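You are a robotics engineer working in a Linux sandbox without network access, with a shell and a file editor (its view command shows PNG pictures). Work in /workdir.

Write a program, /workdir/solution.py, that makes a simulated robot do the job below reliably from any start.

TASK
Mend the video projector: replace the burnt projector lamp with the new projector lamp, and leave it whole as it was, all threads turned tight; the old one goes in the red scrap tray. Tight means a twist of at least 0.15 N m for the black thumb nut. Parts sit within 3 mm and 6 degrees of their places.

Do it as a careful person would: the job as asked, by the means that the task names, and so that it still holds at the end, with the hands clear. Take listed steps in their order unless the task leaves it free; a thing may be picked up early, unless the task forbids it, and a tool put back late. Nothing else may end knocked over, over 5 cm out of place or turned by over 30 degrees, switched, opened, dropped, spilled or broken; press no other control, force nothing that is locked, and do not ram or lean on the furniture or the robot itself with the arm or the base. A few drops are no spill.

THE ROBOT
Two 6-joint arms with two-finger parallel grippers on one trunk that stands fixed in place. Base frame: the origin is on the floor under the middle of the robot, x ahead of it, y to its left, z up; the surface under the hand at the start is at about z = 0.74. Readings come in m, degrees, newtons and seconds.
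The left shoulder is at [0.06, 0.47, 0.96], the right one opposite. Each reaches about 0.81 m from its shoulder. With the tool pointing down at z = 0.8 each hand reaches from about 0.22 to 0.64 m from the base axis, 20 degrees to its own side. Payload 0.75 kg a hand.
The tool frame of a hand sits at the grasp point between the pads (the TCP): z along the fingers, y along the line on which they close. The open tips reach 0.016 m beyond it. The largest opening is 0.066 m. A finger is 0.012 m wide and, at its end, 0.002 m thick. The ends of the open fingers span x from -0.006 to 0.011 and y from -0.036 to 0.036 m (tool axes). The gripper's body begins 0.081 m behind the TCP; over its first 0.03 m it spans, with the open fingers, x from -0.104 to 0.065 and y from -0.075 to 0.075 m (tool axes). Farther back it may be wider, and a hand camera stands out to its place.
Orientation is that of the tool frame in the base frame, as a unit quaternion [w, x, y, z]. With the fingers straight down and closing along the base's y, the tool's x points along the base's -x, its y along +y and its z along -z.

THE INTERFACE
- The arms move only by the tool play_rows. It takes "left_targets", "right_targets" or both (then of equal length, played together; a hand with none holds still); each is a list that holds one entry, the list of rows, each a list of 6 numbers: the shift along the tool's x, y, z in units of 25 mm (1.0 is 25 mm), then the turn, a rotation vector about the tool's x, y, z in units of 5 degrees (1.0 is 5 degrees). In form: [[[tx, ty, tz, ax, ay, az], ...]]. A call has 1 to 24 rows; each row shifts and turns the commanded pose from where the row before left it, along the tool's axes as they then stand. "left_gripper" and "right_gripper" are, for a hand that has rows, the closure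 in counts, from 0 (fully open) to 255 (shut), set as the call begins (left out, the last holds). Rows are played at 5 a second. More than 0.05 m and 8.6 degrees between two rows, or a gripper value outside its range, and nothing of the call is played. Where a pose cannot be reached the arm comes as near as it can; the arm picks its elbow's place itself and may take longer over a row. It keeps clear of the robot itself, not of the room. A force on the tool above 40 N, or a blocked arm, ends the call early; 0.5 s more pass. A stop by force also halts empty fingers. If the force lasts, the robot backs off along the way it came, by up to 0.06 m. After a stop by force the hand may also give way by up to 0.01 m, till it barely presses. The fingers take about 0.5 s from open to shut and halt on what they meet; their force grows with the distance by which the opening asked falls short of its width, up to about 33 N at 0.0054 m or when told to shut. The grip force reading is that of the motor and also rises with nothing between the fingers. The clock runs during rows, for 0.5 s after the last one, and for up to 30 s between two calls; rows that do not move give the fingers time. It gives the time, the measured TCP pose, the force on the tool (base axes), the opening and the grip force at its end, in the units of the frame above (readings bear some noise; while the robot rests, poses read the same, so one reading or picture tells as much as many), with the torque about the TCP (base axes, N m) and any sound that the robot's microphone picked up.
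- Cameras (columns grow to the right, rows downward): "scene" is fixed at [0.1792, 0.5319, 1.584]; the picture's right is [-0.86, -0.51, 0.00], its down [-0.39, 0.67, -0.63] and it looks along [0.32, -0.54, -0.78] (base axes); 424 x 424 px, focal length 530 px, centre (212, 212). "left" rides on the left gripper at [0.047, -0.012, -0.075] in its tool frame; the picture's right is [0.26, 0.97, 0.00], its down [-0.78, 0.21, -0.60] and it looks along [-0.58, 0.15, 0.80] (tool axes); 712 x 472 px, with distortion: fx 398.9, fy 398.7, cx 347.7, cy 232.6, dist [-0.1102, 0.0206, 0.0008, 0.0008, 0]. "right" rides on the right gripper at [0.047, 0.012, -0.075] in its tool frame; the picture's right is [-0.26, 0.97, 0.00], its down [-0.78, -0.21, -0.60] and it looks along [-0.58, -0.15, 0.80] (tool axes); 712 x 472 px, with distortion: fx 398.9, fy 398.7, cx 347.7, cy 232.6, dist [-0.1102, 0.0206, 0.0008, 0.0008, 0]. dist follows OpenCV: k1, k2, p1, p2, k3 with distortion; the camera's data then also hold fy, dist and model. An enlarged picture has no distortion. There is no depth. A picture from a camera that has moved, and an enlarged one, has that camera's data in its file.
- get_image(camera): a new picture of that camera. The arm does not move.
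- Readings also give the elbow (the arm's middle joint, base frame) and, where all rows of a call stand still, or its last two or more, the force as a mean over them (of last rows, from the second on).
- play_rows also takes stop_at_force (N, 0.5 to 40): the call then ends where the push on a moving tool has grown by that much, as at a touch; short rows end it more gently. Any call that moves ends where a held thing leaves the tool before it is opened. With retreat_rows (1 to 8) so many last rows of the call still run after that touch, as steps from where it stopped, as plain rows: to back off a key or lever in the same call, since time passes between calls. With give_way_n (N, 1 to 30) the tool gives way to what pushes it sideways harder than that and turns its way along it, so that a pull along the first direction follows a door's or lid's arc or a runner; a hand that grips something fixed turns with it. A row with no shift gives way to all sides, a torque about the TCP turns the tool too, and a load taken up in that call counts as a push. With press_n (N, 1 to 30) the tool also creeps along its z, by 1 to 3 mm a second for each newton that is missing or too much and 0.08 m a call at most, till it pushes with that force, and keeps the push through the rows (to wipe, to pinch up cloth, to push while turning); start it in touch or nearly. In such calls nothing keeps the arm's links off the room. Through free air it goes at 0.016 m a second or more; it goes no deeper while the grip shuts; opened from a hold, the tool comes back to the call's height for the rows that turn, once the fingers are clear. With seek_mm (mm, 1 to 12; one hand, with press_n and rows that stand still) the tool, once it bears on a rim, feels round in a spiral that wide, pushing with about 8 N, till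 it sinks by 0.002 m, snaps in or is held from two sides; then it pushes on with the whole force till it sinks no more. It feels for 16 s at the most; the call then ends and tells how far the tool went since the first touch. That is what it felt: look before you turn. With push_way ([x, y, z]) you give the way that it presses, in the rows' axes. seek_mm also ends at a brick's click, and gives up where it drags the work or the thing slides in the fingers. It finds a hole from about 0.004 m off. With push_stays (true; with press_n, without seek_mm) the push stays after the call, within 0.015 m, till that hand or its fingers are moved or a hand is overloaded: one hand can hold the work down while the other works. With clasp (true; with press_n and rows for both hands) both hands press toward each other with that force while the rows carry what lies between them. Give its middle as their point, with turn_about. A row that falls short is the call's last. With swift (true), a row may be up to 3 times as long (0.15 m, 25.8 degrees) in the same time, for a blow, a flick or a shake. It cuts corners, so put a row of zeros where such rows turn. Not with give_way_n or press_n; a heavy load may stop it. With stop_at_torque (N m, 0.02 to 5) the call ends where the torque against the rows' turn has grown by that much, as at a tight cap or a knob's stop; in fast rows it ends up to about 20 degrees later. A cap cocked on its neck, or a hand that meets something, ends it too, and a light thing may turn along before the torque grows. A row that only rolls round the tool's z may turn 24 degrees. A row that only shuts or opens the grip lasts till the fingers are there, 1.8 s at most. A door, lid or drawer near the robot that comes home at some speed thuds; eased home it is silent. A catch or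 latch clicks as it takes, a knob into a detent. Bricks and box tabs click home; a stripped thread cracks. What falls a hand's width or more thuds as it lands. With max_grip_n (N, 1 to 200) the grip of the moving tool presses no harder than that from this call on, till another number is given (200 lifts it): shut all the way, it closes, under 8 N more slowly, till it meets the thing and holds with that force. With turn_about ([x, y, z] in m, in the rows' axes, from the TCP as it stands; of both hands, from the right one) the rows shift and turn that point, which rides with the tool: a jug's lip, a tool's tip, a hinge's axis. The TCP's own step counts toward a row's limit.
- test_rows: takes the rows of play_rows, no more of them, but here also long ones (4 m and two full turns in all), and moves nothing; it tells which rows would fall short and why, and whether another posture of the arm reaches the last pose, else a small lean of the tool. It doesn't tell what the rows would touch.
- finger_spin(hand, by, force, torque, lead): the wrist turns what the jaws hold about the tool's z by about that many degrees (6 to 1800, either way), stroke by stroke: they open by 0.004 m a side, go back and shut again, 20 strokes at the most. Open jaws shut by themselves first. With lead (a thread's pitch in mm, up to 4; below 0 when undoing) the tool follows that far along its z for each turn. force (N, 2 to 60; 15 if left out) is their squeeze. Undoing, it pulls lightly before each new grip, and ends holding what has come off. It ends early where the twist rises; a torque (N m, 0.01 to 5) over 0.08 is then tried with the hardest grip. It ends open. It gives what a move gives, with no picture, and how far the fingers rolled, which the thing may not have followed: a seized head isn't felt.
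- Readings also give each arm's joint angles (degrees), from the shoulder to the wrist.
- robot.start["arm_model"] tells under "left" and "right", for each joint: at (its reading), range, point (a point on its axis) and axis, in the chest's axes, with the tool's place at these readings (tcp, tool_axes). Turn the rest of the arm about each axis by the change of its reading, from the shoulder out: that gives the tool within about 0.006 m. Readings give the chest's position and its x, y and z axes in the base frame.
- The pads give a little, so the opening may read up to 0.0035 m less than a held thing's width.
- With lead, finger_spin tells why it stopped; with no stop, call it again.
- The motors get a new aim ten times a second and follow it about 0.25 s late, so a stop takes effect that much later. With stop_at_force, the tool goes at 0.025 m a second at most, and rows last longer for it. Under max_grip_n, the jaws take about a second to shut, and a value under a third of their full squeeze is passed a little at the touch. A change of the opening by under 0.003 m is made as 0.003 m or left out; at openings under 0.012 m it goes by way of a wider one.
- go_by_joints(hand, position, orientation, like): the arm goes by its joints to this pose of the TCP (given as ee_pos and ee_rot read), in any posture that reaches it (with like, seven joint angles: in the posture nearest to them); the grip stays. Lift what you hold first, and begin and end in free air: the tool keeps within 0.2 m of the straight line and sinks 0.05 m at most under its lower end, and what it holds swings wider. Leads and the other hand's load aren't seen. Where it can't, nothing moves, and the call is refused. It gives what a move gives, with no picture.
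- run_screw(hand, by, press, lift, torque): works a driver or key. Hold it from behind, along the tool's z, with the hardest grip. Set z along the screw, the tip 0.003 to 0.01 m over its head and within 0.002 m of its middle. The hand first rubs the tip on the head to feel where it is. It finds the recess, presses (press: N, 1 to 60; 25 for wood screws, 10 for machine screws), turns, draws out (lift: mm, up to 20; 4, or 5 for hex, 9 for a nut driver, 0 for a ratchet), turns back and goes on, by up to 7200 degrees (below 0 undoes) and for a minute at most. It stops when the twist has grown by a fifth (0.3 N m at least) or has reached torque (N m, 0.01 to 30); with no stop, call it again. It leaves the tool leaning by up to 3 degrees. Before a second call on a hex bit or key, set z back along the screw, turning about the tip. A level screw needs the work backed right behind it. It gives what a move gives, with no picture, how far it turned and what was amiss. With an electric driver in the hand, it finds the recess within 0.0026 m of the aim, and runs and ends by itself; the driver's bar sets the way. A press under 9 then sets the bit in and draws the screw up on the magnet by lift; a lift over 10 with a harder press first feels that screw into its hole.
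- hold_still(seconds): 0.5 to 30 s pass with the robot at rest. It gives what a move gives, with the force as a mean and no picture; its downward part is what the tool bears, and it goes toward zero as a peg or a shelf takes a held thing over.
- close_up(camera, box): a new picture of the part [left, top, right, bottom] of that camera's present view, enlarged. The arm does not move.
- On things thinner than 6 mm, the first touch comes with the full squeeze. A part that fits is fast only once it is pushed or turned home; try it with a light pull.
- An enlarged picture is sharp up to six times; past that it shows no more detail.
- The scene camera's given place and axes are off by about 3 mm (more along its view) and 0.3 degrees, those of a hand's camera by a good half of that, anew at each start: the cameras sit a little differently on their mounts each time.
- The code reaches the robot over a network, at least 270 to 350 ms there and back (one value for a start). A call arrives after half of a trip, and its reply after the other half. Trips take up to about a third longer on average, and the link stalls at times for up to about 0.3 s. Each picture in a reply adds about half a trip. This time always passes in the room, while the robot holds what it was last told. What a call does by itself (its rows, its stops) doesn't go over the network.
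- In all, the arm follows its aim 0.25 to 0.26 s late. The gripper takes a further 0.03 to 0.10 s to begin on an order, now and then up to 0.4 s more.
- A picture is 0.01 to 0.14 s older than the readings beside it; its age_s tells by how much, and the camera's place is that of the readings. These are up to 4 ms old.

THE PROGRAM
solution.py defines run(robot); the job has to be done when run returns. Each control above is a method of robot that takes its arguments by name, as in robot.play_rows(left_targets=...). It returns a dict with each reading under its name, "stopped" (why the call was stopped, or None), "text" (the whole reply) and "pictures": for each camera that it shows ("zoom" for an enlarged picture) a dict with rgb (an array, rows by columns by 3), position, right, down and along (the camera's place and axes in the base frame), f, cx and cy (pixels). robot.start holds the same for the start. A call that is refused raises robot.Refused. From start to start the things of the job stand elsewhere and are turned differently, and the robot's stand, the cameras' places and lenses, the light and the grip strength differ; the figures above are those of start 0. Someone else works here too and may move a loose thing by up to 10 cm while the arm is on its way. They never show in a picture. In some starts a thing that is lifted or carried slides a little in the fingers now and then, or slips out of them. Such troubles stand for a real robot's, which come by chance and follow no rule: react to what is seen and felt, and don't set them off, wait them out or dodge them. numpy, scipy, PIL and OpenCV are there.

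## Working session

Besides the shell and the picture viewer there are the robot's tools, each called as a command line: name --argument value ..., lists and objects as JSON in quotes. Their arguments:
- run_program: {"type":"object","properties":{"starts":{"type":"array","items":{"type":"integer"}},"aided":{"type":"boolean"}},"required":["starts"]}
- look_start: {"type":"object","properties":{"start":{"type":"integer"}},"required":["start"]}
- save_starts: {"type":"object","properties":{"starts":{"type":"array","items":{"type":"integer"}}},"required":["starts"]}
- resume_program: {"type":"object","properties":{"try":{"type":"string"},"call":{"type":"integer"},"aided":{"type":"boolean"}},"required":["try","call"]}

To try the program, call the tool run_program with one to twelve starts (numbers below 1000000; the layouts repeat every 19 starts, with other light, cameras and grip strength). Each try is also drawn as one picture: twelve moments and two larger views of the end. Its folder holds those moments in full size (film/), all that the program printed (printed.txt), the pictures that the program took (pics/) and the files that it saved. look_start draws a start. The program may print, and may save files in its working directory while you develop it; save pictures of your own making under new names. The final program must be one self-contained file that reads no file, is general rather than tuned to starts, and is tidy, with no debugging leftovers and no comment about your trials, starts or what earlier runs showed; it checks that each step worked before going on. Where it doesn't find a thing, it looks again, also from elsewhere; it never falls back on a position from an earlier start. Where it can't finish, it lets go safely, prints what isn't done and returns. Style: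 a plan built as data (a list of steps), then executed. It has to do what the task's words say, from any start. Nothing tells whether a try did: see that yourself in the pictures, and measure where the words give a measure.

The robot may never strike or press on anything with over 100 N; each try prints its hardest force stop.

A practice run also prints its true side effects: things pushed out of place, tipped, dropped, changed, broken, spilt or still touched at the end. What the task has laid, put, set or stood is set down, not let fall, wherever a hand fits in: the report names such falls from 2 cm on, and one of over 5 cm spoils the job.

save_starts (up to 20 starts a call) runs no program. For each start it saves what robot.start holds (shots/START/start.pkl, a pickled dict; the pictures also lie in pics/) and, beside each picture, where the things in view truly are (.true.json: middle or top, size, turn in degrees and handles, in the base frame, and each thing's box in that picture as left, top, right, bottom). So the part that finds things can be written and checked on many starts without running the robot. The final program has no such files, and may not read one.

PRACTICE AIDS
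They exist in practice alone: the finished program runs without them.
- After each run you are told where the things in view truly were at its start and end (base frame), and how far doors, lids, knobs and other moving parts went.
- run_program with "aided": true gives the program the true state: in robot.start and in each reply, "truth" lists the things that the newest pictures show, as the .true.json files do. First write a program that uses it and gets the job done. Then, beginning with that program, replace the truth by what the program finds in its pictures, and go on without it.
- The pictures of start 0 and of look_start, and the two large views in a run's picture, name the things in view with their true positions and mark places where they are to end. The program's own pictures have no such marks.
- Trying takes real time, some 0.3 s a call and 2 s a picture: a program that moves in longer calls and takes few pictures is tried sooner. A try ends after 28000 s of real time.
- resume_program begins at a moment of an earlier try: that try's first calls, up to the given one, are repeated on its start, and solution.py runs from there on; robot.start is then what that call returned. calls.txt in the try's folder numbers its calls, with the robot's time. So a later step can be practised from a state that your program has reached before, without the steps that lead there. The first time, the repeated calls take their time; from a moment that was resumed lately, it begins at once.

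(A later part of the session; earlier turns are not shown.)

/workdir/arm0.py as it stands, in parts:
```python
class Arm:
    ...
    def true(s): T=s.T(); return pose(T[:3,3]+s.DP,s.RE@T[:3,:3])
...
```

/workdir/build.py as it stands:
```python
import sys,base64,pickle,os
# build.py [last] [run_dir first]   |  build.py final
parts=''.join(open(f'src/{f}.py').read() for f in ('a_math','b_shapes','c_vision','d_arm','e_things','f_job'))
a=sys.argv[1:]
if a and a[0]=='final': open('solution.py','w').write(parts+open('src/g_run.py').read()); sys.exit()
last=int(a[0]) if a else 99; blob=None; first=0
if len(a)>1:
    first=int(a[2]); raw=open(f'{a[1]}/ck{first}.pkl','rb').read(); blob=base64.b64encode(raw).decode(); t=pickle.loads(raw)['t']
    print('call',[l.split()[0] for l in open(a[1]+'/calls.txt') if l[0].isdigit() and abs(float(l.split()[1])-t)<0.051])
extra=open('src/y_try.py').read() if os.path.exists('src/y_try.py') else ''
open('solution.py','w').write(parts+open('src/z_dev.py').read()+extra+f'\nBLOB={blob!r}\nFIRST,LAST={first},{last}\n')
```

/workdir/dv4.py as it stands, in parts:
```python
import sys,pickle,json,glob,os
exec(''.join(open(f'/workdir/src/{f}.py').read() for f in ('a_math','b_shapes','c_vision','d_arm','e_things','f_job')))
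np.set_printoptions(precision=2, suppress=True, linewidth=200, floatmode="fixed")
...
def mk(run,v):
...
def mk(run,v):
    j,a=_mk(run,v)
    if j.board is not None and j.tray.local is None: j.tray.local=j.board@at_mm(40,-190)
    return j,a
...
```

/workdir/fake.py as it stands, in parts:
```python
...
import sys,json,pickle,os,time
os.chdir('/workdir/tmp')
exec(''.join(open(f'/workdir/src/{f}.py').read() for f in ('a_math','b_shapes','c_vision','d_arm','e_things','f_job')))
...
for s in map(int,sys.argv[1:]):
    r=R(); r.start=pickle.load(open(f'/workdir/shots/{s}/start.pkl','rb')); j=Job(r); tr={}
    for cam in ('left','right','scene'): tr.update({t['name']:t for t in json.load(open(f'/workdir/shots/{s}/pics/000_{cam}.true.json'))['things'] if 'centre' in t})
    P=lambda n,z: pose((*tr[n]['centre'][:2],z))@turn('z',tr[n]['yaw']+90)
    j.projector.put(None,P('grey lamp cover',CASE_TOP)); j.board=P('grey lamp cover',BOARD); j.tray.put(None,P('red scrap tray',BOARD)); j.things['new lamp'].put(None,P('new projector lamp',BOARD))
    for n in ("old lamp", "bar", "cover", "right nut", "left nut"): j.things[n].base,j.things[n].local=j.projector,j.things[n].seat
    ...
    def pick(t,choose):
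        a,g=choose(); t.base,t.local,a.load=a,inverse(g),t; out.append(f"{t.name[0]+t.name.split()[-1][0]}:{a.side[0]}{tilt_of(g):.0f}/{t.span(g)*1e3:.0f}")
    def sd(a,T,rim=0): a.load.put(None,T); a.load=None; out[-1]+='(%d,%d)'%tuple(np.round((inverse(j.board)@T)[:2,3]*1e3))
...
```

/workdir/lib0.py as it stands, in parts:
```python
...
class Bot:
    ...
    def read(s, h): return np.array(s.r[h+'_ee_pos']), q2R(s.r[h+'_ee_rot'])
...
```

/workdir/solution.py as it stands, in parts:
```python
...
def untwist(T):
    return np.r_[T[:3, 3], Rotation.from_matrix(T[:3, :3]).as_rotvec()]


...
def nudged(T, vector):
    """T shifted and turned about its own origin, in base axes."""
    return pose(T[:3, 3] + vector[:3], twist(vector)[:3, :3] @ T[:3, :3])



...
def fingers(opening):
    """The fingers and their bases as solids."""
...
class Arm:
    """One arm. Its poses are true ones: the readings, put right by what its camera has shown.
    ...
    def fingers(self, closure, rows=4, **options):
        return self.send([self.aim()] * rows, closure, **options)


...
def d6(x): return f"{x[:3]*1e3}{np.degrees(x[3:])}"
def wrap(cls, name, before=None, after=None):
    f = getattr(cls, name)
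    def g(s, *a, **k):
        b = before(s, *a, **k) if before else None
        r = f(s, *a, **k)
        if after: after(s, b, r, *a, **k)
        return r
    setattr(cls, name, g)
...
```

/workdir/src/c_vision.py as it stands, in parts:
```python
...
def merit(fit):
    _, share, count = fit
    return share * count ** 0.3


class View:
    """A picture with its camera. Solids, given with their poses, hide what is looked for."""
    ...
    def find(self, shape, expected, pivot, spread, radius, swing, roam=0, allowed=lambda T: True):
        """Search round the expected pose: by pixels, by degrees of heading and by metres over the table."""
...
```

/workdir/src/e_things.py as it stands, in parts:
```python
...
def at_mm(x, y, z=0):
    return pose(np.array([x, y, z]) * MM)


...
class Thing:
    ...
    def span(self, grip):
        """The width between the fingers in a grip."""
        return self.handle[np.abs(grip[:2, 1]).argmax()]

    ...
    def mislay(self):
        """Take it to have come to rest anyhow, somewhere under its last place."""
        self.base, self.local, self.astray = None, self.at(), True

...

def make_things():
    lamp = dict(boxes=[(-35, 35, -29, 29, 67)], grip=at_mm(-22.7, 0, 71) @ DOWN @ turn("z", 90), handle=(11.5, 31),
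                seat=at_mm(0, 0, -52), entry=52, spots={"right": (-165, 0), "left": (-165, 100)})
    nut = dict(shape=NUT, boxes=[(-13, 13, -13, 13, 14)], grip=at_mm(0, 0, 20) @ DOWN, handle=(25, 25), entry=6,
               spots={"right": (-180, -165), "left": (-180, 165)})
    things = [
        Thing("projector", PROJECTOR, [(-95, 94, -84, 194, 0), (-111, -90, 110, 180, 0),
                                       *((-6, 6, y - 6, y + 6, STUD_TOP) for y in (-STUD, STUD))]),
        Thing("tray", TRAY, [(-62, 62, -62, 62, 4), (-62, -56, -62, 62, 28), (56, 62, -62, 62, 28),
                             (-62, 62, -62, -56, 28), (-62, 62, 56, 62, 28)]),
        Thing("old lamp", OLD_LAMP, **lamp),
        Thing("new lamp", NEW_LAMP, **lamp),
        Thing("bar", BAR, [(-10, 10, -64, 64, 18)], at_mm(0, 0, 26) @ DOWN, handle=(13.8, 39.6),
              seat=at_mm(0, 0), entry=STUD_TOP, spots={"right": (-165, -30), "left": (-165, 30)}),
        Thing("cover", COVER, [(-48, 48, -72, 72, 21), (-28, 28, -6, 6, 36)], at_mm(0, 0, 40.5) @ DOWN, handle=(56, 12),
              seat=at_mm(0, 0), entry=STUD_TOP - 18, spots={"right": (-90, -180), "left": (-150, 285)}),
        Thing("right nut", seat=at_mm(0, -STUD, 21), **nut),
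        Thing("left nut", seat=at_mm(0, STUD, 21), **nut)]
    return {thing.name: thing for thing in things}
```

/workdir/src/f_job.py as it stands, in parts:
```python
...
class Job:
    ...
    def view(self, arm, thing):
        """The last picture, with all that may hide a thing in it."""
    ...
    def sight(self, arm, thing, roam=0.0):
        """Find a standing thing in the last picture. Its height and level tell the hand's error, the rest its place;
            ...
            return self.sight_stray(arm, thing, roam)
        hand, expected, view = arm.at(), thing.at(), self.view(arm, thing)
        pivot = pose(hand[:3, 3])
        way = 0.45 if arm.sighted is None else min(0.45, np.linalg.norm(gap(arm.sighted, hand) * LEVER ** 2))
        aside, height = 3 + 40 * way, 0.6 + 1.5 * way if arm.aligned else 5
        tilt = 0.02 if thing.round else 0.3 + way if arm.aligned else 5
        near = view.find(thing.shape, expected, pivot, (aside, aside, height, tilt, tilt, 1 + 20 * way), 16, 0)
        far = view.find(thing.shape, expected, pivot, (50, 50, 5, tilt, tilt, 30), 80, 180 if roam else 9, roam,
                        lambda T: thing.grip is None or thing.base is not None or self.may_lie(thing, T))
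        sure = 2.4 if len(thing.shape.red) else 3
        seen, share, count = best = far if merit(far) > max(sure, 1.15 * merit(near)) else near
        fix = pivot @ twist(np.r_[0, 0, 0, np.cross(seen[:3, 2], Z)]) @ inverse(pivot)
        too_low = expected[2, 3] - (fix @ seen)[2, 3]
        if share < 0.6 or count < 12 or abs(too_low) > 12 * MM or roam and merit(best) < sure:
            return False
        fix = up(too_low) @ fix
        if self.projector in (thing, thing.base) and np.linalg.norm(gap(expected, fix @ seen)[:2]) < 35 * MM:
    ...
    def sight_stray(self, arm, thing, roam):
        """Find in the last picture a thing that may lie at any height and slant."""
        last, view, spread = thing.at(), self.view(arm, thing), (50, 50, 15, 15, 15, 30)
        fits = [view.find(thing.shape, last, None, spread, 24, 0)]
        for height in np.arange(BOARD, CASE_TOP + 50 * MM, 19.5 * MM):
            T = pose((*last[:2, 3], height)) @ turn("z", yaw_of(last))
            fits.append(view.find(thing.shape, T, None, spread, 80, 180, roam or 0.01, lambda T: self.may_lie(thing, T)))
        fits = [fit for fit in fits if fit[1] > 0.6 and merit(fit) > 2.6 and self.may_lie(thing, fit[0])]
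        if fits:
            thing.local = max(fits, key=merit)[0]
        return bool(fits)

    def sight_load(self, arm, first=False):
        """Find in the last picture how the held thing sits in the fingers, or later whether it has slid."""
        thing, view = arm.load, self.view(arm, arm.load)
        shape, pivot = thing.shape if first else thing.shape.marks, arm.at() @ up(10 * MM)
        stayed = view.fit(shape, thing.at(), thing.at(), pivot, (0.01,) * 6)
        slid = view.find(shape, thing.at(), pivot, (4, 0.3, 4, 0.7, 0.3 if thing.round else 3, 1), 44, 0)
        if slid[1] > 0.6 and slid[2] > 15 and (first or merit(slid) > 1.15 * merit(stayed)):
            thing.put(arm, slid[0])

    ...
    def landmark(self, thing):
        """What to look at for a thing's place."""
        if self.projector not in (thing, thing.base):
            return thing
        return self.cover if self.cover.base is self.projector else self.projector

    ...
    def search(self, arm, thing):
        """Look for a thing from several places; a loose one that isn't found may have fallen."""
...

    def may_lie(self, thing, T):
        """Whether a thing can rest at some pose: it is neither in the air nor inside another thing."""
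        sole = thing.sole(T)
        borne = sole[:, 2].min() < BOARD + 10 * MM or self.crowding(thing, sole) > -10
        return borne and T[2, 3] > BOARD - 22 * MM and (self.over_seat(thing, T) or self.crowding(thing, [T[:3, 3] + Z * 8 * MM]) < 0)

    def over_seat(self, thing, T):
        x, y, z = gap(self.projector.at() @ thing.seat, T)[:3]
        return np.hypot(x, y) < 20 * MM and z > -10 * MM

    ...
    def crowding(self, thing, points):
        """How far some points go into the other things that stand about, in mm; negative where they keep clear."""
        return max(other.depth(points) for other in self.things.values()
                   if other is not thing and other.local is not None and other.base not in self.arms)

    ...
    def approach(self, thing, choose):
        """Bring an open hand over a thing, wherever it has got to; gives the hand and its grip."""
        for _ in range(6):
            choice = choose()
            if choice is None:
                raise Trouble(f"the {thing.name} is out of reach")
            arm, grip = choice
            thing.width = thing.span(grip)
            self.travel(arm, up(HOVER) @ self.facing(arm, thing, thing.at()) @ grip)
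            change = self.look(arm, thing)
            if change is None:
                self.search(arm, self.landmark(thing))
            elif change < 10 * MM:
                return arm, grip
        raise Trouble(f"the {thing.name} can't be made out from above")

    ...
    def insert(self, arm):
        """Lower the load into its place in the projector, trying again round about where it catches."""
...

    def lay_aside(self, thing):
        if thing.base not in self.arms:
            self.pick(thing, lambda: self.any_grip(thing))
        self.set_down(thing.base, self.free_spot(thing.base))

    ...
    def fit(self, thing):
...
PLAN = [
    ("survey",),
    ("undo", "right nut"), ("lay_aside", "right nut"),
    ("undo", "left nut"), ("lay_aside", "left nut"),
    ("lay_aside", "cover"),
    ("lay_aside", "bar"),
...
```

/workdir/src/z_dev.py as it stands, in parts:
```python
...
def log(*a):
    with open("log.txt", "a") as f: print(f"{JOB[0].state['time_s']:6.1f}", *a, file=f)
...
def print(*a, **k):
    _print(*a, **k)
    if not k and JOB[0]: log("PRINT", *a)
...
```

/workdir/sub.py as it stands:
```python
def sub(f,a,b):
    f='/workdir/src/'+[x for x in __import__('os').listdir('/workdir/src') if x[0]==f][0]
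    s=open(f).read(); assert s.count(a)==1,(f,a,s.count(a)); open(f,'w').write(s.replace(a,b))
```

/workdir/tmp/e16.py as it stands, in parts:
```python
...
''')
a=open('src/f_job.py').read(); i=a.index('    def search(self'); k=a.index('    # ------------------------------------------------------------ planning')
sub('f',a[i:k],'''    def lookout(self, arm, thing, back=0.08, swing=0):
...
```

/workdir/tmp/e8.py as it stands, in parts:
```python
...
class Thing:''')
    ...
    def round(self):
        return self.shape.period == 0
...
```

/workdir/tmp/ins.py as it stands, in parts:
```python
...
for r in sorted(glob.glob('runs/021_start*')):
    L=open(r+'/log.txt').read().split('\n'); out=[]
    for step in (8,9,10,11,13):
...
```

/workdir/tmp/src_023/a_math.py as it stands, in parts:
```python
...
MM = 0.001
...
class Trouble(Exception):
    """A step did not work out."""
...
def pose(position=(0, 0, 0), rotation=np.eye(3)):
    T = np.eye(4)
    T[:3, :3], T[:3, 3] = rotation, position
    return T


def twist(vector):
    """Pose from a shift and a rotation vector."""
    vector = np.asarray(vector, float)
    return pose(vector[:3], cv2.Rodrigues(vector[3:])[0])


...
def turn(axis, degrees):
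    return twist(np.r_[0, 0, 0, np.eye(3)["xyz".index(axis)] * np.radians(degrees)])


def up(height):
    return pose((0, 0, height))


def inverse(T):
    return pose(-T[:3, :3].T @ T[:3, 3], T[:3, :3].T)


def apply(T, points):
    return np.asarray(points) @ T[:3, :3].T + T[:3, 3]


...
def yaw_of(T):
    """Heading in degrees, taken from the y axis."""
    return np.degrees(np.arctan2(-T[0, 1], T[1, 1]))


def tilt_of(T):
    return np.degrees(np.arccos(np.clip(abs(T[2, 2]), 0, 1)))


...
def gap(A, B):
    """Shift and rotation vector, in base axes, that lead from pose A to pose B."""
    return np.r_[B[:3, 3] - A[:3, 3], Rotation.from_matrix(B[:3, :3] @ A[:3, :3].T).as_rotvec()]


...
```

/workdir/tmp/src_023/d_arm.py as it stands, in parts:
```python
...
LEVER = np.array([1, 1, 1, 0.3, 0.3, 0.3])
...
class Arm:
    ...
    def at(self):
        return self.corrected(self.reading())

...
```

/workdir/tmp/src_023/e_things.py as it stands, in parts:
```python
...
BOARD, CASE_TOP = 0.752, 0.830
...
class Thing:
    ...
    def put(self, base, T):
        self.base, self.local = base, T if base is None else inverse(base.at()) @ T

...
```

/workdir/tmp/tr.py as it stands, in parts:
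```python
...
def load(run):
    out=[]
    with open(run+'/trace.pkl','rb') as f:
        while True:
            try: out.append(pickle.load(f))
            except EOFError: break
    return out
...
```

```bash
cd /workdir && cat > tmp/e17.py <<'EOF'
from sub import sub
sub('f','np.linalg.norm(gap(expected, fix @ seen)[:2]) < 35 * MM','np.linalg.norm(gap(expected, fix @ seen) * LEVER ** 1.5) < 35 * MM')
EOF
PYTHONPATH=. python3 tmp/e17.py; cat > tmp/s2.py <<'EOF'
import sys; sys.path.insert(0,'/workdir')
from dv4 import *
import time,re,random
random.seed(int(sys.argv[1])); t0=time.time(); C=[]
for r in sorted(glob.glob('runs/023_start*')):
    L=open(r+'/log.txt').read().split('\n'); step=None; first=False
    for l in L:
        m=re.search(r"===== (\d+) (\w+) \['(.*)'\]",l)
        if m: step=m.groups(); first=True
        m=re.search(r'v(\d+) sight . (.*?) [\d.]+/.* OK',l)
        if m and step and step[1] in('lay_aside','scrap','fit') and first: C.append((r,int(m.group(1)),step[2],'pick')); first=False
        m=re.search(r'v(\d+) stands (.*?) [\d.]+/',l)
        if m and step and step[1]=='fit': C.append((r,int(m.group(1)),step[2],'seat'))
random.shuffle(C); res=[]
for r,v,name,kind in C:
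    if time.time()-t0>float(sys.argv[2]): break
    j,arm=mk(r,v); t=j.things[name]
    if arm.load: continue
    j.sight(arm,j.landmark(t)); true=t.at(); seated=t.base is not None
    t.put(None,up(0.04)@true); t.mislay()
    F=[]; f0=View.find
    def f(s,*a):
        o=f0(s,*a); F.append(o); return o
    View.find=f; ok=j.sight(arm,t); View.find=f0
    d=gap(true,t.at())*[1e3,1e3,1e3,57,57,57]; b=max(F,key=merit)
    if t.shape.period<360: d[5]=(d[5]+90)%180-90 if t.shape.period else 0
    res.append(f"{name:10s} {'seated' if seated else 'board ':6s} {r[-3:]} {v:3d} {ok} {np.round(d,1)} {b[1]:.2f}/{b[2]} m{merit(b):.1f}")
print('\n'.join(sorted(res)))
EOF
(python3 tmp/s2.py 1 150 > tmp/s2a.txt &) ; python3 tmp/s2.py 2 150 > tmp/s2b.txt; sleep 3; sort -u tmp/s2a.txt tmp/s2b.txt | sed 's/0 / /g; s/  */ /g' | awk '{k=$1 $2; c[k]++; if (c[k]<=9 || $0 ~ /False/) print}'
```

```text
bar board 19 61 True [-0.0 0.0 0.2 0.0 -0.4 0.00] 0.99/153 m4.5
bar board 193 6 True [ 0.0 -0.0 0.1 0.2 -0.4 0.10] 0.98/151 m4.4
bar board 195 63 True [-0.1 0.0 0.1 -0.2 0.3 -0.10] 0.98/151 m4.4
bar board 196 62 True [-0.0 -0.0 0.2 0.2 -0.2 0.10] 0.97/149 m4.3
bar board 197 6 True [-0.0 -0.0 0.2 0.1 -0.1 0.00] 0.99/152 m4.5
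bar board 198 6 True [ 0.0 0.0 0.0 -0.1 -0.3 -0.00] 0.99/153 m4.5
bar board 199 59 True [ 0.1 0.1 -0.1 -0.3 -0.7 -0.10] 1.00/154 m4.5
bar board 201 54 True [-0.1 0.0 0.3 -0.4 -0.5 -0.20] 0.99/148 m4.4
bar board 202 61 True [ 0.1 0.0 -0.0 -0.1 -0.9 -0.00] 0.92/13 m3.9
bar seated 19 38 True [-0.1 0.2 0.4 -0.2 -0.2 -0.10] 0.84/13 m3.6
bar seated 19 66 True [ 0.7 -0.6 0.2 -0.6 -0.2 -0.30] 0.84/129 m3.6
bar seated 193 38 True [ 0.0 0.1 0.5 0.1 -0.3 0.00] 0.79/122 m3.3
bar seated 193 65 True [-0.1 -0.7 0.0 -0.4 -0.6 0.20] 0.82/127 m3.5
bar seated 195 39 True [ 0.4 0.4 -0.2 0.1 -0.5 -0.00] 0.86/132 m3.7
bar seated 195 68 True [-0.4 0.1 0.1 -0.0 -0.6 0.20] 0.86/132 m3.7
bar seated 196 37 True [ 0.0 0.1 0.3 -0.1 -0.3 -0.10] 0.83/128 m3.6
bar seated 196 67 True [ 0.5 -0.8 0.4 -0.3 -0.6 -0.30] 0.85/126 m3.6
bar seated 197 37 True [-0.1 0.2 0.8 0.1 -0.5 -0.10] 0.79/121 m3.3
cover board 19 67 True [ 0.0 -0.0 -0.0 -0.0 0.0 -0.00] 0.99/28 m5.4
cover board 193 66 True [ 0.0 -0.0 -0.0 -0.1 -0.0 -0.00] 1.00/30 m5.5
cover board 195 69 True [-0.0 -0.0 0.1 -0.1 0.1 -0.00] 1.00/308 m5.6
cover board 196 68 True [ 0.0 -0.0 -0.0 -0.0 -0.0 -0.00] 1.00/313 m5.6
cover board 197 74 True [-0.0 0.0 0.0 0.0 0.0 -0.00] 1.00/303 m5.6
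cover board 198 66 True [-0.0 0.0 0.0 -0.0 0.0 -0.00] 1.00/299 m5.5
cover board 199 65 True [ 0.0 0.0 -0.0 0.0 -0.0 0.00] 1.00/284 m5.4
cover board 201 6 True [-0.0 -0.0 0.0 -0.1 0.1 -0.00] 1.00/279 m5.4
cover board 202 67 True [ 0.0 0.0 -0.0 0.0 -0.0 0.00] 1.00/282 m5.4
cover seated 19 33 True [ 0.0 0.0 -0.0 0.0 0.0 -0.00] 0.98/293 m5.4
cover seated 19 72 True [-0.0 -0.0 0.0 -0.0 0.1 -0.00] 0.96/278 m5.2
cover seated 193 33 True [-0.0 -0.0 0.0 -0.0 0.0 -0.00] 0.94/293 m5.2
cover seated 193 71 True [-0.0 0.0 0.1 0.1 0.1 0.00] 0.94/294 m5.2
cover seated 195 34 True [ 0.0 0.0 -0.0 0.0 0.1 0.00] 0.95/289 m5.2
cover seated 195 74 True [ 0.3 0.2 -0.5 0.4 -0.6 0.10] 0.94/299 m5.2
cover seated 196 32 True [-0.0 0.0 0.0 0.0 0.1 0.00] 0.96/305 m5.3
cover seated 196 73 True [-0.0 -0.0 0.0 -0.0 0.0 -0.00] 0.95/295 m5.2
cover seated 197 32 True [-0.0 -0.0 -0.0 -0.0 0.1 -0.00] 0.96/30 m5.3
left nut board 19 89 True [-2.7 4.5 7.5 5.8 2.7 0.00] 1.00/78 m3.7
left nut board 193 86 True [ 0.9 0.6 1.4 6.3 -8.0 0.00] 1.00/78 m3.7
left nut board 195 9 True [ 0.4 0.2 0.9 -1.2 -4.7 0.00] 0.96/75 m3.5
left nut board 196 88 True [ 0.4 -0.1 -0.1 -0.6 -1.8 0.00] 0.97/76 m3.6
left nut board 197 94 True [ 0.1 0.0 -0.1 -0.1 -0.4 0.00] 0.99/77 m3.6
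left nut board 198 86 True [-0.4 0.7 1.4 1.3 -0.4 0.00] 0.99/77 m3.6
left nut board 199 9 True [ 0.6 -0.3 1.5 -4.3 -6.9 0.00] 1.00/78 m3.7
left nut board 201 83 True [-0.0 -0.1 -0.3 0.2 0.5 0.00] 1.00/78 m3.7
left nut board 202 87 True [ 0.7 -0.6 1.2 -5.3 -6.9 0.00] 1.00/78 m3.7
left nut board 206 9 False [ 0.0 0.0 40.0 0.0 0.0 0.00] 0.36/28 m1.0
new lamp board 19 49 True [-0.1 0.1 -0.2 0.3 -0.0 -0.00] 1.00/131 m4.3
new lamp board 193 49 True [ 0.0 0.0 0.0 0.0 -0.0 -0.00] 0.93/186 m4.5
new lamp board 195 56 True [-0.0 -0.1 0.0 -0.1 -0.0 -0.00] 0.90/193 m4.4
new lamp board 196 5 True [-0.1 0.1 0.4 0.0 -0.1 0.10] 0.90/124 m3.8
new lamp board 197 49 True [ 0.0 0.0 -0.0 0.0 -0.0 0.00] 0.87/154 m3.9
new lamp board 198 49 True [ 0.0 0.0 -0.0 0.0 -0.0 -0.00] 0.94/185 m4.5
new lamp board 199 53 True [-0.0 0.1 0.0 0.1 0.1 0.00] 0.94/183 m4.5
new lamp board 201 48 True [-0.1 -0.6 0.2 -0.6 0.1 -0.10] 0.90/166 m4.2
new lamp board 202 54 True [ 0.0 0.0 0.0 0.1 -0.0 0.00] 0.99/168 m4.6
new lamp seated 193 59 False [ 0.0 0.0 40.0 0.0 0.0 0.00] 0.63/111 m2.6
new lamp seated 197 59 False [ 0.0 0.0 40.0 0.0 0.0 0.00] 0.64/87 m2.4
new lamp seated 202 6 False [ 0.0 0.0 40.0 0.0 0.0 0.00] 0.68/81 m2.5
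new lamp seated 206 58 False [ 0.0 0.0 40.0 0.0 0.0 0.00] 0.66/94 m2.6
old lamp seated 19 43 False [ 0.0 0.0 40.0 0.0 0.0 0.00] 0.68/74 m2.5
old lamp seated 193 43 False [ 0.0 0.0 40.0 0.0 0.0 0.00] 0.59/63 m2.0
old lamp seated 195 44 False [ 0.0 0.0 40.0 0.0 0.0 0.00] 0.69/78 m2.6
old lamp seated 196 42 False [ 0.0 0.0 40.0 0.0 0.0 0.00] 0.59/63 m2.1
old lamp seated 197 42 False [ 0.0 0.0 40.0 0.0 0.0 0.00] 0.61/65 m2.1
old lamp seated 198 43 False [ 0.0 0.0 40.0 0.0 0.0 0.00] 0.60/67 m2.1
old lamp seated 199 43 False [ 0.0 0.0 40.0 0.0 0.0 0.00] 0.67/7 m2.4
old lamp seated 201 42 False [ 0.0 0.0 40.0 0.0 0.0 0.00] 0.62/65 m2.2
old lamp seated 202 42 False [ 0.0 0.0 40.0 0.0 0.0 0.00] 0.72/73 m2.6
old lamp seated 206 42 False [ 0.0 0.0 40.0 0.0 0.0 0.00] 0.60/63 m2.1
old lamp seated 208 42 False [ 0.0 0.0 40.0 0.0 0.0 0.00] 0.65/71 m2.3
right nut board 19 73 True [ 0.5 0.6 1.1 5.1 -5.2 0.00] 1.00/78 m3.7
right nut board 193 72 True [ 1.2 0.6 0.8 4.8 -9.4 0.00] 1.00/78 m3.7
right nut board 195 75 True [ 0.9 1.2 -0.3 6.6 -5.8 0.00] 0.91/71 m3.3
right nut board 196 74 True [ 1.1 0.4 1.0 2.9 -10.1 0.00] 1.00/78 m3.7
right nut board 197 8 True [ 0.9 0.6 0.8 4.8 -7.7 0.00] 1.00/78 m3.7
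right nut board 198 72 True [ 0.9 0.6 1.5 6.9 -8.1 0.00] 1.00/78 m3.7
right nut board 199 75 True [ 0.1 -0.4 1.0 -0.3 -2.4 0.00] 1.00/78 m3.7
right nut board 201 68 True [-3.7 -3.8 7.6 -5.1 0.5 0.00] 1.00/78 m3.7
right nut board 202 73 True [ 0.4 0.2 0.9 3.0 -4.7 0.00] 0.95/74 m3.5
```

```bash
cd /workdir && cat > tmp/e18.py <<'EOF'
from sub import sub
a=open('src/f_job.py').read(); i=a.index('    def may_lie(self'); k=a.index('    def over_seat(self')
sub('f',a[i:k],'''    def hang(self, thing, T):
        """How many mm a thing at some pose would hang in the air; endless where it would be inside something."""
        if self.over_seat(thing, T):
            return 0
        if T[2, 3] < BOARD - 22 * MM or self.crowding(thing, [T[:3, 3] + Z * 8 * MM]) > 0:
            return np.inf
        sole = thing.sole(T)
        return max(min((sole[:, 2].min() - BOARD) / MM, -self.crowding(thing, sole)), 0)

''')
sub('f','thing.base is not None or self.may_lie(thing, T))','thing.base is not None or self.hang(thing, T) < 10)')
a=open('src/f_job.py').read(); i=a.index('        fits = [view.find(thing.shape, last, None'); k=a.index('    def sight_load(self')
sub('f',a[i:k],'''        fits = [view.find(thing.shape, last, None, spread, 24, 0),
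                view.find(thing.shape.marks, self.projector.at() @ thing.perch, None, (5, 5, 3, 2, 2, 5), 24, 0)]
        for height in np.arange(BOARD, CASE_TOP + 50 * MM, 19.5 * MM):
            T = pose((*last[:2, 3], height)) @ turn("z", yaw_of(last))
            fits.append(view.find(thing.shape, T, None, spread, 80, 180, roam or 0.01, lambda T: self.hang(thing, T) < 10))
        scores = [(fit[1] > 0.6) * merit(fit) - 0.005 * self.hang(thing, fit[0]) ** 2 for fit in fits]
        if max(scores) > 2.6:
            thing.local = fits[np.argmax(scores)][0]
        return max(scores) > 2.6

''')
EOF
PYTHONPATH=. python3 tmp/e18.py; sed -i "s/    if arm.load: continue/    if arm.load or name in('bar','cover') or name=='new lamp' and kind=='pick': continue/" tmp/s2.py
(python3 tmp/s2.py 1 100 > tmp/s2a.txt &) ; python3 tmp/s2.py 2 100 > tmp/s2b.txt; sleep 3; sort -u tmp/s2a.txt tmp/s2b.txt | sed 's/  */ /g' | awk '{k=$1 $2 $3; c[k]++; if (c[k]<=10 || $0 ~ /False/) print}'
```

```text
left nut board 190 89 True [-0.90 1.70 2.60 2.90 0.70 0.00] 1.00/78 m3.7
left nut board 193 86 True [ 0.90 0.60 1.40 6.30 -8.00 0.00] 1.00/78 m3.7
left nut board 195 90 True [ 0.40 0.20 0.90 -1.20 -4.70 0.00] 0.96/75 m3.5
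left nut board 196 88 True [ 0.40 -0.10 -0.10 -0.60 -1.80 0.00] 0.97/76 m3.6
left nut board 197 94 True [ 0.10 0.00 -0.10 -0.10 -0.40 0.00] 0.99/77 m3.6
left nut board 198 86 True [-0.40 0.70 1.40 1.30 -0.40 0.00] 0.99/77 m3.6
left nut board 199 90 True [ 0.60 -0.30 1.50 -4.30 -6.90 0.00] 1.00/78 m3.7
left nut board 201 83 True [-0.00 -0.10 -0.30 0.20 0.50 0.00] 1.00/78 m3.7
left nut board 202 87 True [ 0.70 -0.60 1.20 -5.30 -6.90 0.00] 1.00/78 m3.7
left nut board 206 90 False [ 0.00 0.00 40.00 0.00 0.00 0.00] 0.42/33 m1.2
left nut seated 190 28 True [ 0.00 -0.40 -0.10 1.50 2.10 0.00] 0.83/65 m2.9
left nut seated 190 95 True [-0.70 -0.80 -0.50 0.30 -0.10 0.00] 1.00/78 m3.7
left nut seated 193 28 True [ 0.40 -0.20 -0.80 0.10 -0.20 0.00] 1.00/78 m3.7
left nut seated 193 91 True [ 2.10 0.00 0.30 6.30 -8.50 0.00] 1.00/78 m3.7
left nut seated 195 29 True [ 0.60 -0.40 -1.30 0.30 -0.30 0.00] 0.97/76 m3.6
left nut seated 195 95 True [-0.70 -1.30 -1.90 -0.00 -0.10 0.00] 0.91/71 m3.3
left nut seated 196 27 True [-0.00 -0.00 -0.30 0.30 0.10 0.00] 1.00/78 m3.7
left nut seated 196 93 True [ 0.00 0.40 -0.50 0.20 0.00 0.00] 1.00/78 m3.7
left nut seated 197 27 True [ 0.90 0.60 0.20 3.90 -7.30 0.00] 1.00/78 m3.7
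left nut seated 197 99 True [ 0.60 1.60 -0.20 4.70 -7.60 0.00] 1.00/78 m3.7
new lamp seated 190 60 True [-0.50 0.20 -0.90 -0.20 0.40 -0.00] 1.00/96 m3.9
new lamp seated 193 59 True [ 0.70 0.50 -0.60 -0.40 -0.30 -0.10] 1.00/103 m4.0
new lamp seated 195 62 True [-0.10 0.20 -0.60 0.20 -0.10 1.10] 1.00/103 m4.0
new lamp seated 196 61 True [ 0.70 -0.30 -0.70 -0.20 -0.00 0.00] 1.00/103 m4.0
new lamp seated 197 59 True [-0.00 -0.40 -1.00 -0.20 -0.10 -0.40] 1.00/96 m3.9
new lamp seated 198 59 True [ 0.50 0.80 -0.90 -0.10 0.20 -0.00] 1.00/100 m4.0
new lamp seated 199 58 True [-0.10 0.10 -0.80 0.10 0.20 -0.90] 1.00/103 m4.0
new lamp seated 201 53 True [ 0.30 -0.40 -0.90 0.10 0.00 0.50] 1.00/103 m4.0
new lamp seated 202 60 True [ 0.30 -0.70 -0.70 -0.30 -0.00 -0.10] 1.00/88 m3.8
new lamp seated 206 58 True [ 0.10 0.40 -0.80 -0.10 -0.10 -0.50] 1.00/98 m4.0
old lamp seated 190 43 True [-0.50 -0.40 0.00 0.20 0.30 0.40] 0.96/45 m3.0
old lamp seated 193 43 True [-0.30 -0.40 -0.30 -0.10 0.30 0.50] 0.98/46 m3.1
old lamp seated 195 44 True [-0.10 -0.20 -0.40 -0.20 0.30 0.00] 0.96/45 m3.0
old lamp seated 196 42 True [-0.50 -0.30 -0.10 0.00 0.40 0.30] 0.98/46 m3.1
old lamp seated 197 42 True [-0.50 -0.40 -0.20 -0.10 0.30 0.30] 1.00/47 m3.2
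old lamp seated 198 43 True [-0.30 -0.40 -0.30 -0.00 0.30 0.40] 0.98/46 m3.1
old lamp seated 199 43 True [-0.50 -0.30 -0.40 -0.00 0.40 0.10] 0.98/46 m3.1
old lamp seated 201 42 True [-0.50 -0.50 -0.20 0.10 0.30 0.30] 0.96/45 m3.0
old lamp seated 202 42 True [-0.50 -0.10 -0.70 -0.00 0.40 -0.10] 1.00/47 m3.2
old lamp seated 206 42 True [-0.40 -0.30 -0.20 0.00 0.40 0.30] 1.00/47 m3.2
right nut board 190 73 True [ 0.50 0.60 1.10 5.10 -5.20 0.00] 1.00/78 m3.7
right nut board 193 72 True [ 1.20 0.60 0.80 4.80 -9.40 0.00] 1.00/78 m3.7
right nut board 195 75 True [ 0.90 1.20 -0.30 6.60 -5.80 0.00] 0.91/71 m3.3
right nut board 196 74 True [ 1.10 0.40 1.00 2.90 -10.10 0.00] 1.00/78 m3.7
right nut board 197 80 True [ 0.90 0.60 0.80 4.80 -7.70 0.00] 1.00/78 m3.7
right nut board 198 72 True [ 0.90 0.60 1.50 6.90 -8.10 0.00] 1.00/78 m3.7
right nut board 199 75 True [ 0.20 -0.20 0.90 0.60 -2.50 0.00] 1.00/78 m3.7
right nut board 201 68 True [-0.90 -1.40 2.60 -2.40 -2.00 0.00] 1.00/78 m3.7
right nut board 202 73 True [ 0.40 0.20 0.90 3.00 -4.70 0.00] 0.95/74 m3.5
right nut board 206 74 True [ 0.50 0.50 0.90 4.20 -5.30 0.00] 1.00/78 m3.7
right nut seated 190 13 True [ 0.70 0.20 -1.00 0.00 -0.20 0.00] 1.00/78 m3.7
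right nut seated 190 78 True [-0.20 -0.70 -1.00 0.00 -0.20 0.00] 1.00/78 m3.7
right nut seated 193 14 True [ 0.30 0.20 -0.50 -0.30 -0.20 0.00] 1.00/78 m3.7
right nut seated 193 77 True [ 0.80 -0.70 -0.40 -0.00 -0.10 0.00] 1.00/78 m3.7
right nut seated 195 15 True [-0.00 -0.30 0.10 0.10 0.10 0.00] 0.96/75 m3.5
right nut seated 195 81 True [-1.10 -0.80 0.10 -0.00 -0.00 0.00] 0.88/69 m3.2
right nut seated 196 13 True [-0.10 -0.00 -0.40 -0.20 -0.10 0.00] 1.00/78 m3.7
right nut seated 196 79 True [-0.80 0.30 -0.40 -0.00 -0.10 0.00] 1.00/78 m3.7
right nut seated 197 13 True [ 0.00 -0.20 -0.40 0.10 -0.00 0.00] 1.00/78 m3.7
right nut seated 197 85 True [ 0.60 1.40 0.30 4.20 -7.20 0.00] 0.99/77 m3.6
```

```bash
cd /workdir && ls shots | tr '\n' ' '; cat > fake2.py <<'EOF'
# randomized dry run of the planning
import sys,json,pickle,os,time,copy
os.chdir('/workdir/tmp')
exec(''.join(open(f'/workdir/src/{f}.py').read() for f in ('a_math','b_shapes','c_vision','d_arm','e_things','f_job')))
class R: pass
rng=np.random.default_rng(int(sys.argv[1])); T0=time.time(); n=0; bad=0; leans=[]; MOVE=float(sys.argv[3])
jobs={}
while time.time()-T0<float(sys.argv[2]):
    s=int(rng.integers(19))
    if s not in jobs:
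        r=R(); r.start=pickle.load(open(f'/workdir/shots/{s}/start.pkl','rb')); jobs[s]=Job(r)
    j=copy.copy(jobs[s]); j.things=make_things(); j.projector,j.cover,j.tray=(j.things[k] for k in('projector','cover','tray')); tr={}; j.blocked=[]
    for a in j.arms: a.load=None; a.error=rng.normal(size=6)*np.r_[.005,.008,.001,np.radians([2.5,1.5,2.5])]
    for cam in ('left','right','scene'): tr.update({t['name']:t for t in json.load(open(f'/workdir/shots/{s}/pics/000_{cam}.true.json'))['things'] if 'centre' in t})
    N=lambda mm,deg=1: twist(rng.normal(size=6)*[mm*MM,mm*MM,0,0,0,np.radians(deg)])
    P=lambda n,z: pose((*tr[n]['centre'][:2],z))@turn('z',tr[n]['yaw']+90)
    j.projector.put(None,P('grey lamp cover',CASE_TOP)@N(3,0.5)); j.board=up(BOARD-CASE_TOP)@j.projector.at(); j.tray.put(None,j.board@at_mm(50,-190)@N(4,2)); j.things['new lamp'].put(None,P('new projector lamp',BOARD)@N(4))
    for k in ("old lamp", "bar", "cover", "right nut", "left nut"): j.things[k].base,j.things[k].local=j.projector,j.things[k].seat
    out=[]; moved=[]
    def pick(t,choose):
        if t.base is None and rng.random()<MOVE and not moved:
            for _ in range(100):
                a=rng.random()*6.3; d=rng.uniform(.03,.1); T=pose((d*np.cos(a),d*np.sin(a),0))@t.at()@turn('z',rng.normal()*10); S=apply(inverse(j.board),t.sole(T))/MM
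                if j.crowding(t,t.sole(T))<-10 and S[:,0].min()>-215 and S[:,0].max()<200 and S[:,1].min()>-260 and S[:,1].max()<360: t.local=T; moved.append(1); out.append('MOVED(%d,%d)'%tuple((inverse(j.board)@T)[:2,3]*1e3)); break
        c=choose()
        if c is None: raise Trouble(t.name+' out of reach')
        a,g=c; t.width=t.span(g); t.base,t.local,a.load=a,twist(rng.normal(size=6)*[.002,0,.002,0,.03,0])@inverse(g),t; out.append(f"{t.name[0]+t.name.split()[-1][0]}:{a.side[0]}{tilt_of(g):.0f}/{t.span(g)*1e3:.0f}"+('' if abs(yaw_of(g)-yaw_of(t.grip))<1 or t.round else 'f')); leans.append(tilt_of(g))
    def sd(a,T,rim=0): a.load.put(None,T@N(2)); a.load=None; out[-1]+='(%d,%d)'%tuple(np.round((inverse(j.board)@T)[:2,3]*1e3))
    def ins(a): a.load.base,a.load.local=j.projector,a.load.perch; a.load=None
    j.pick,j.set_down,j.insert,j.hover=pick,sd,ins,lambda *a: True; j.sight=j.hover; j.offset=lambda *a: np.zeros(6)
    n+=1
    try:
        for act,*k in PLAN:
            if act in('lay_aside','scrap','fit'): getattr(j,act)(j.things[k[0]])
        if len(sys.argv)>4: print(s,' '.join(out))
    except Trouble as e: bad+=1; print(s,' '.join(out),repr(e),flush=True)
print(n,bad,np.percentile(leans,[50,90,99,100]))
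EOF
(python3 fake2.py 1 400 0 > tmp/fa.txt 2>&1 &); python3 fake2.py 2 400 0.25 > tmp/fb.txt 2>&1; sleep 10; cat tmp/fa.txt; cat tmp/fb.txt
```

```text
0 1 10 1000 1001 1002 1003 1004 1005 1006 1007 1008 1009 1010 1011 1012 1013 1014 1015 1016 1017 1018 1019 11 12 13 14 15 16 17 18 2 3 4 5 6 7 8 9 279 0 [ 0.  9. 18. 21.]
277 0 [ 0.  9. 15. 21.]
```

```bash
cd /workdir && cat > tmp/y_slip.py <<'EOF'

# ---- practice only: drop the load on purpose once a step
import random
PLAN[:] = [p for p in PLAN if p[0] != "tighten"]
SL = dict(rng=None, step=None, z0=None, h=None)
_attempt = Job.attempt
def attempt(s, action, *a, **k):
    if SL["rng"] is None: SL["rng"] = random.Random(repr(s.robot.start["left_ee_pos"])); CAP[0] += 900
    if not k: SL.update(h=SL["rng"].uniform(0.025, 0.08), z0=None, far=SL["rng"].random() < FAR)
    else: SL["h"] = None
    return _attempt(s, action, *a, **k)
Job.attempt = attempt
_move = Arm.move
def move(s, T, step=0.03, closure=None):
    if s.load and SL["h"]:
        now = s.at()
        if SL["z0"] is None: SL["z0"] = now[2, 3]
        flat = np.linalg.norm(T[:2, 3] - now[:2, 3]) > 0.02
        if flat or (T[2, 3] > SL["z0"] + SL["h"] and not SL["far"]):
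            if not flat: _move(s, up(SL["z0"] + SL["h"] - T[2, 3]) @ T, step)
            elif SL["far"]: _move(s, nudged(now, gap(now, T) * SL["rng"].random() * [1, 1, 1, 0, 0, 0]), step)
            SL["h"] = None
            log("INJECT", s.load.name, f"{(s.at()[2, 3] - SL['z0']) * 1e3:.0f}", "far" * SL["far"], (inverse(s.bot.projector.at()) @ s.load.at())[:3, 3] * 1e3)
            s.fingers(globals()["closure"](s.load.width + 5 * MM), 1); s.fingers(255, 3)
            s.bot.state[f"{s.side}_grip_width"] = 0.0
            raise Trouble("dropped on purpose")
    return _move(s, T, step, closure)
Arm.move = move
wrap(Job, "sight_stray", after=lambda s, b, r, arm, t, roam: r and log("   stray", d6(untwist(inverse(s.projector.at()) @ t.at())), f"tilt {tilt_of(t.at()):.0f}"))
FAR = 0.0
EOF
cp tmp/y_slip.py src/y_try.py; python3 build.py; python3 -c "import ast;ast.parse(open('solution.py').read())"
```

```text
(no output)
```

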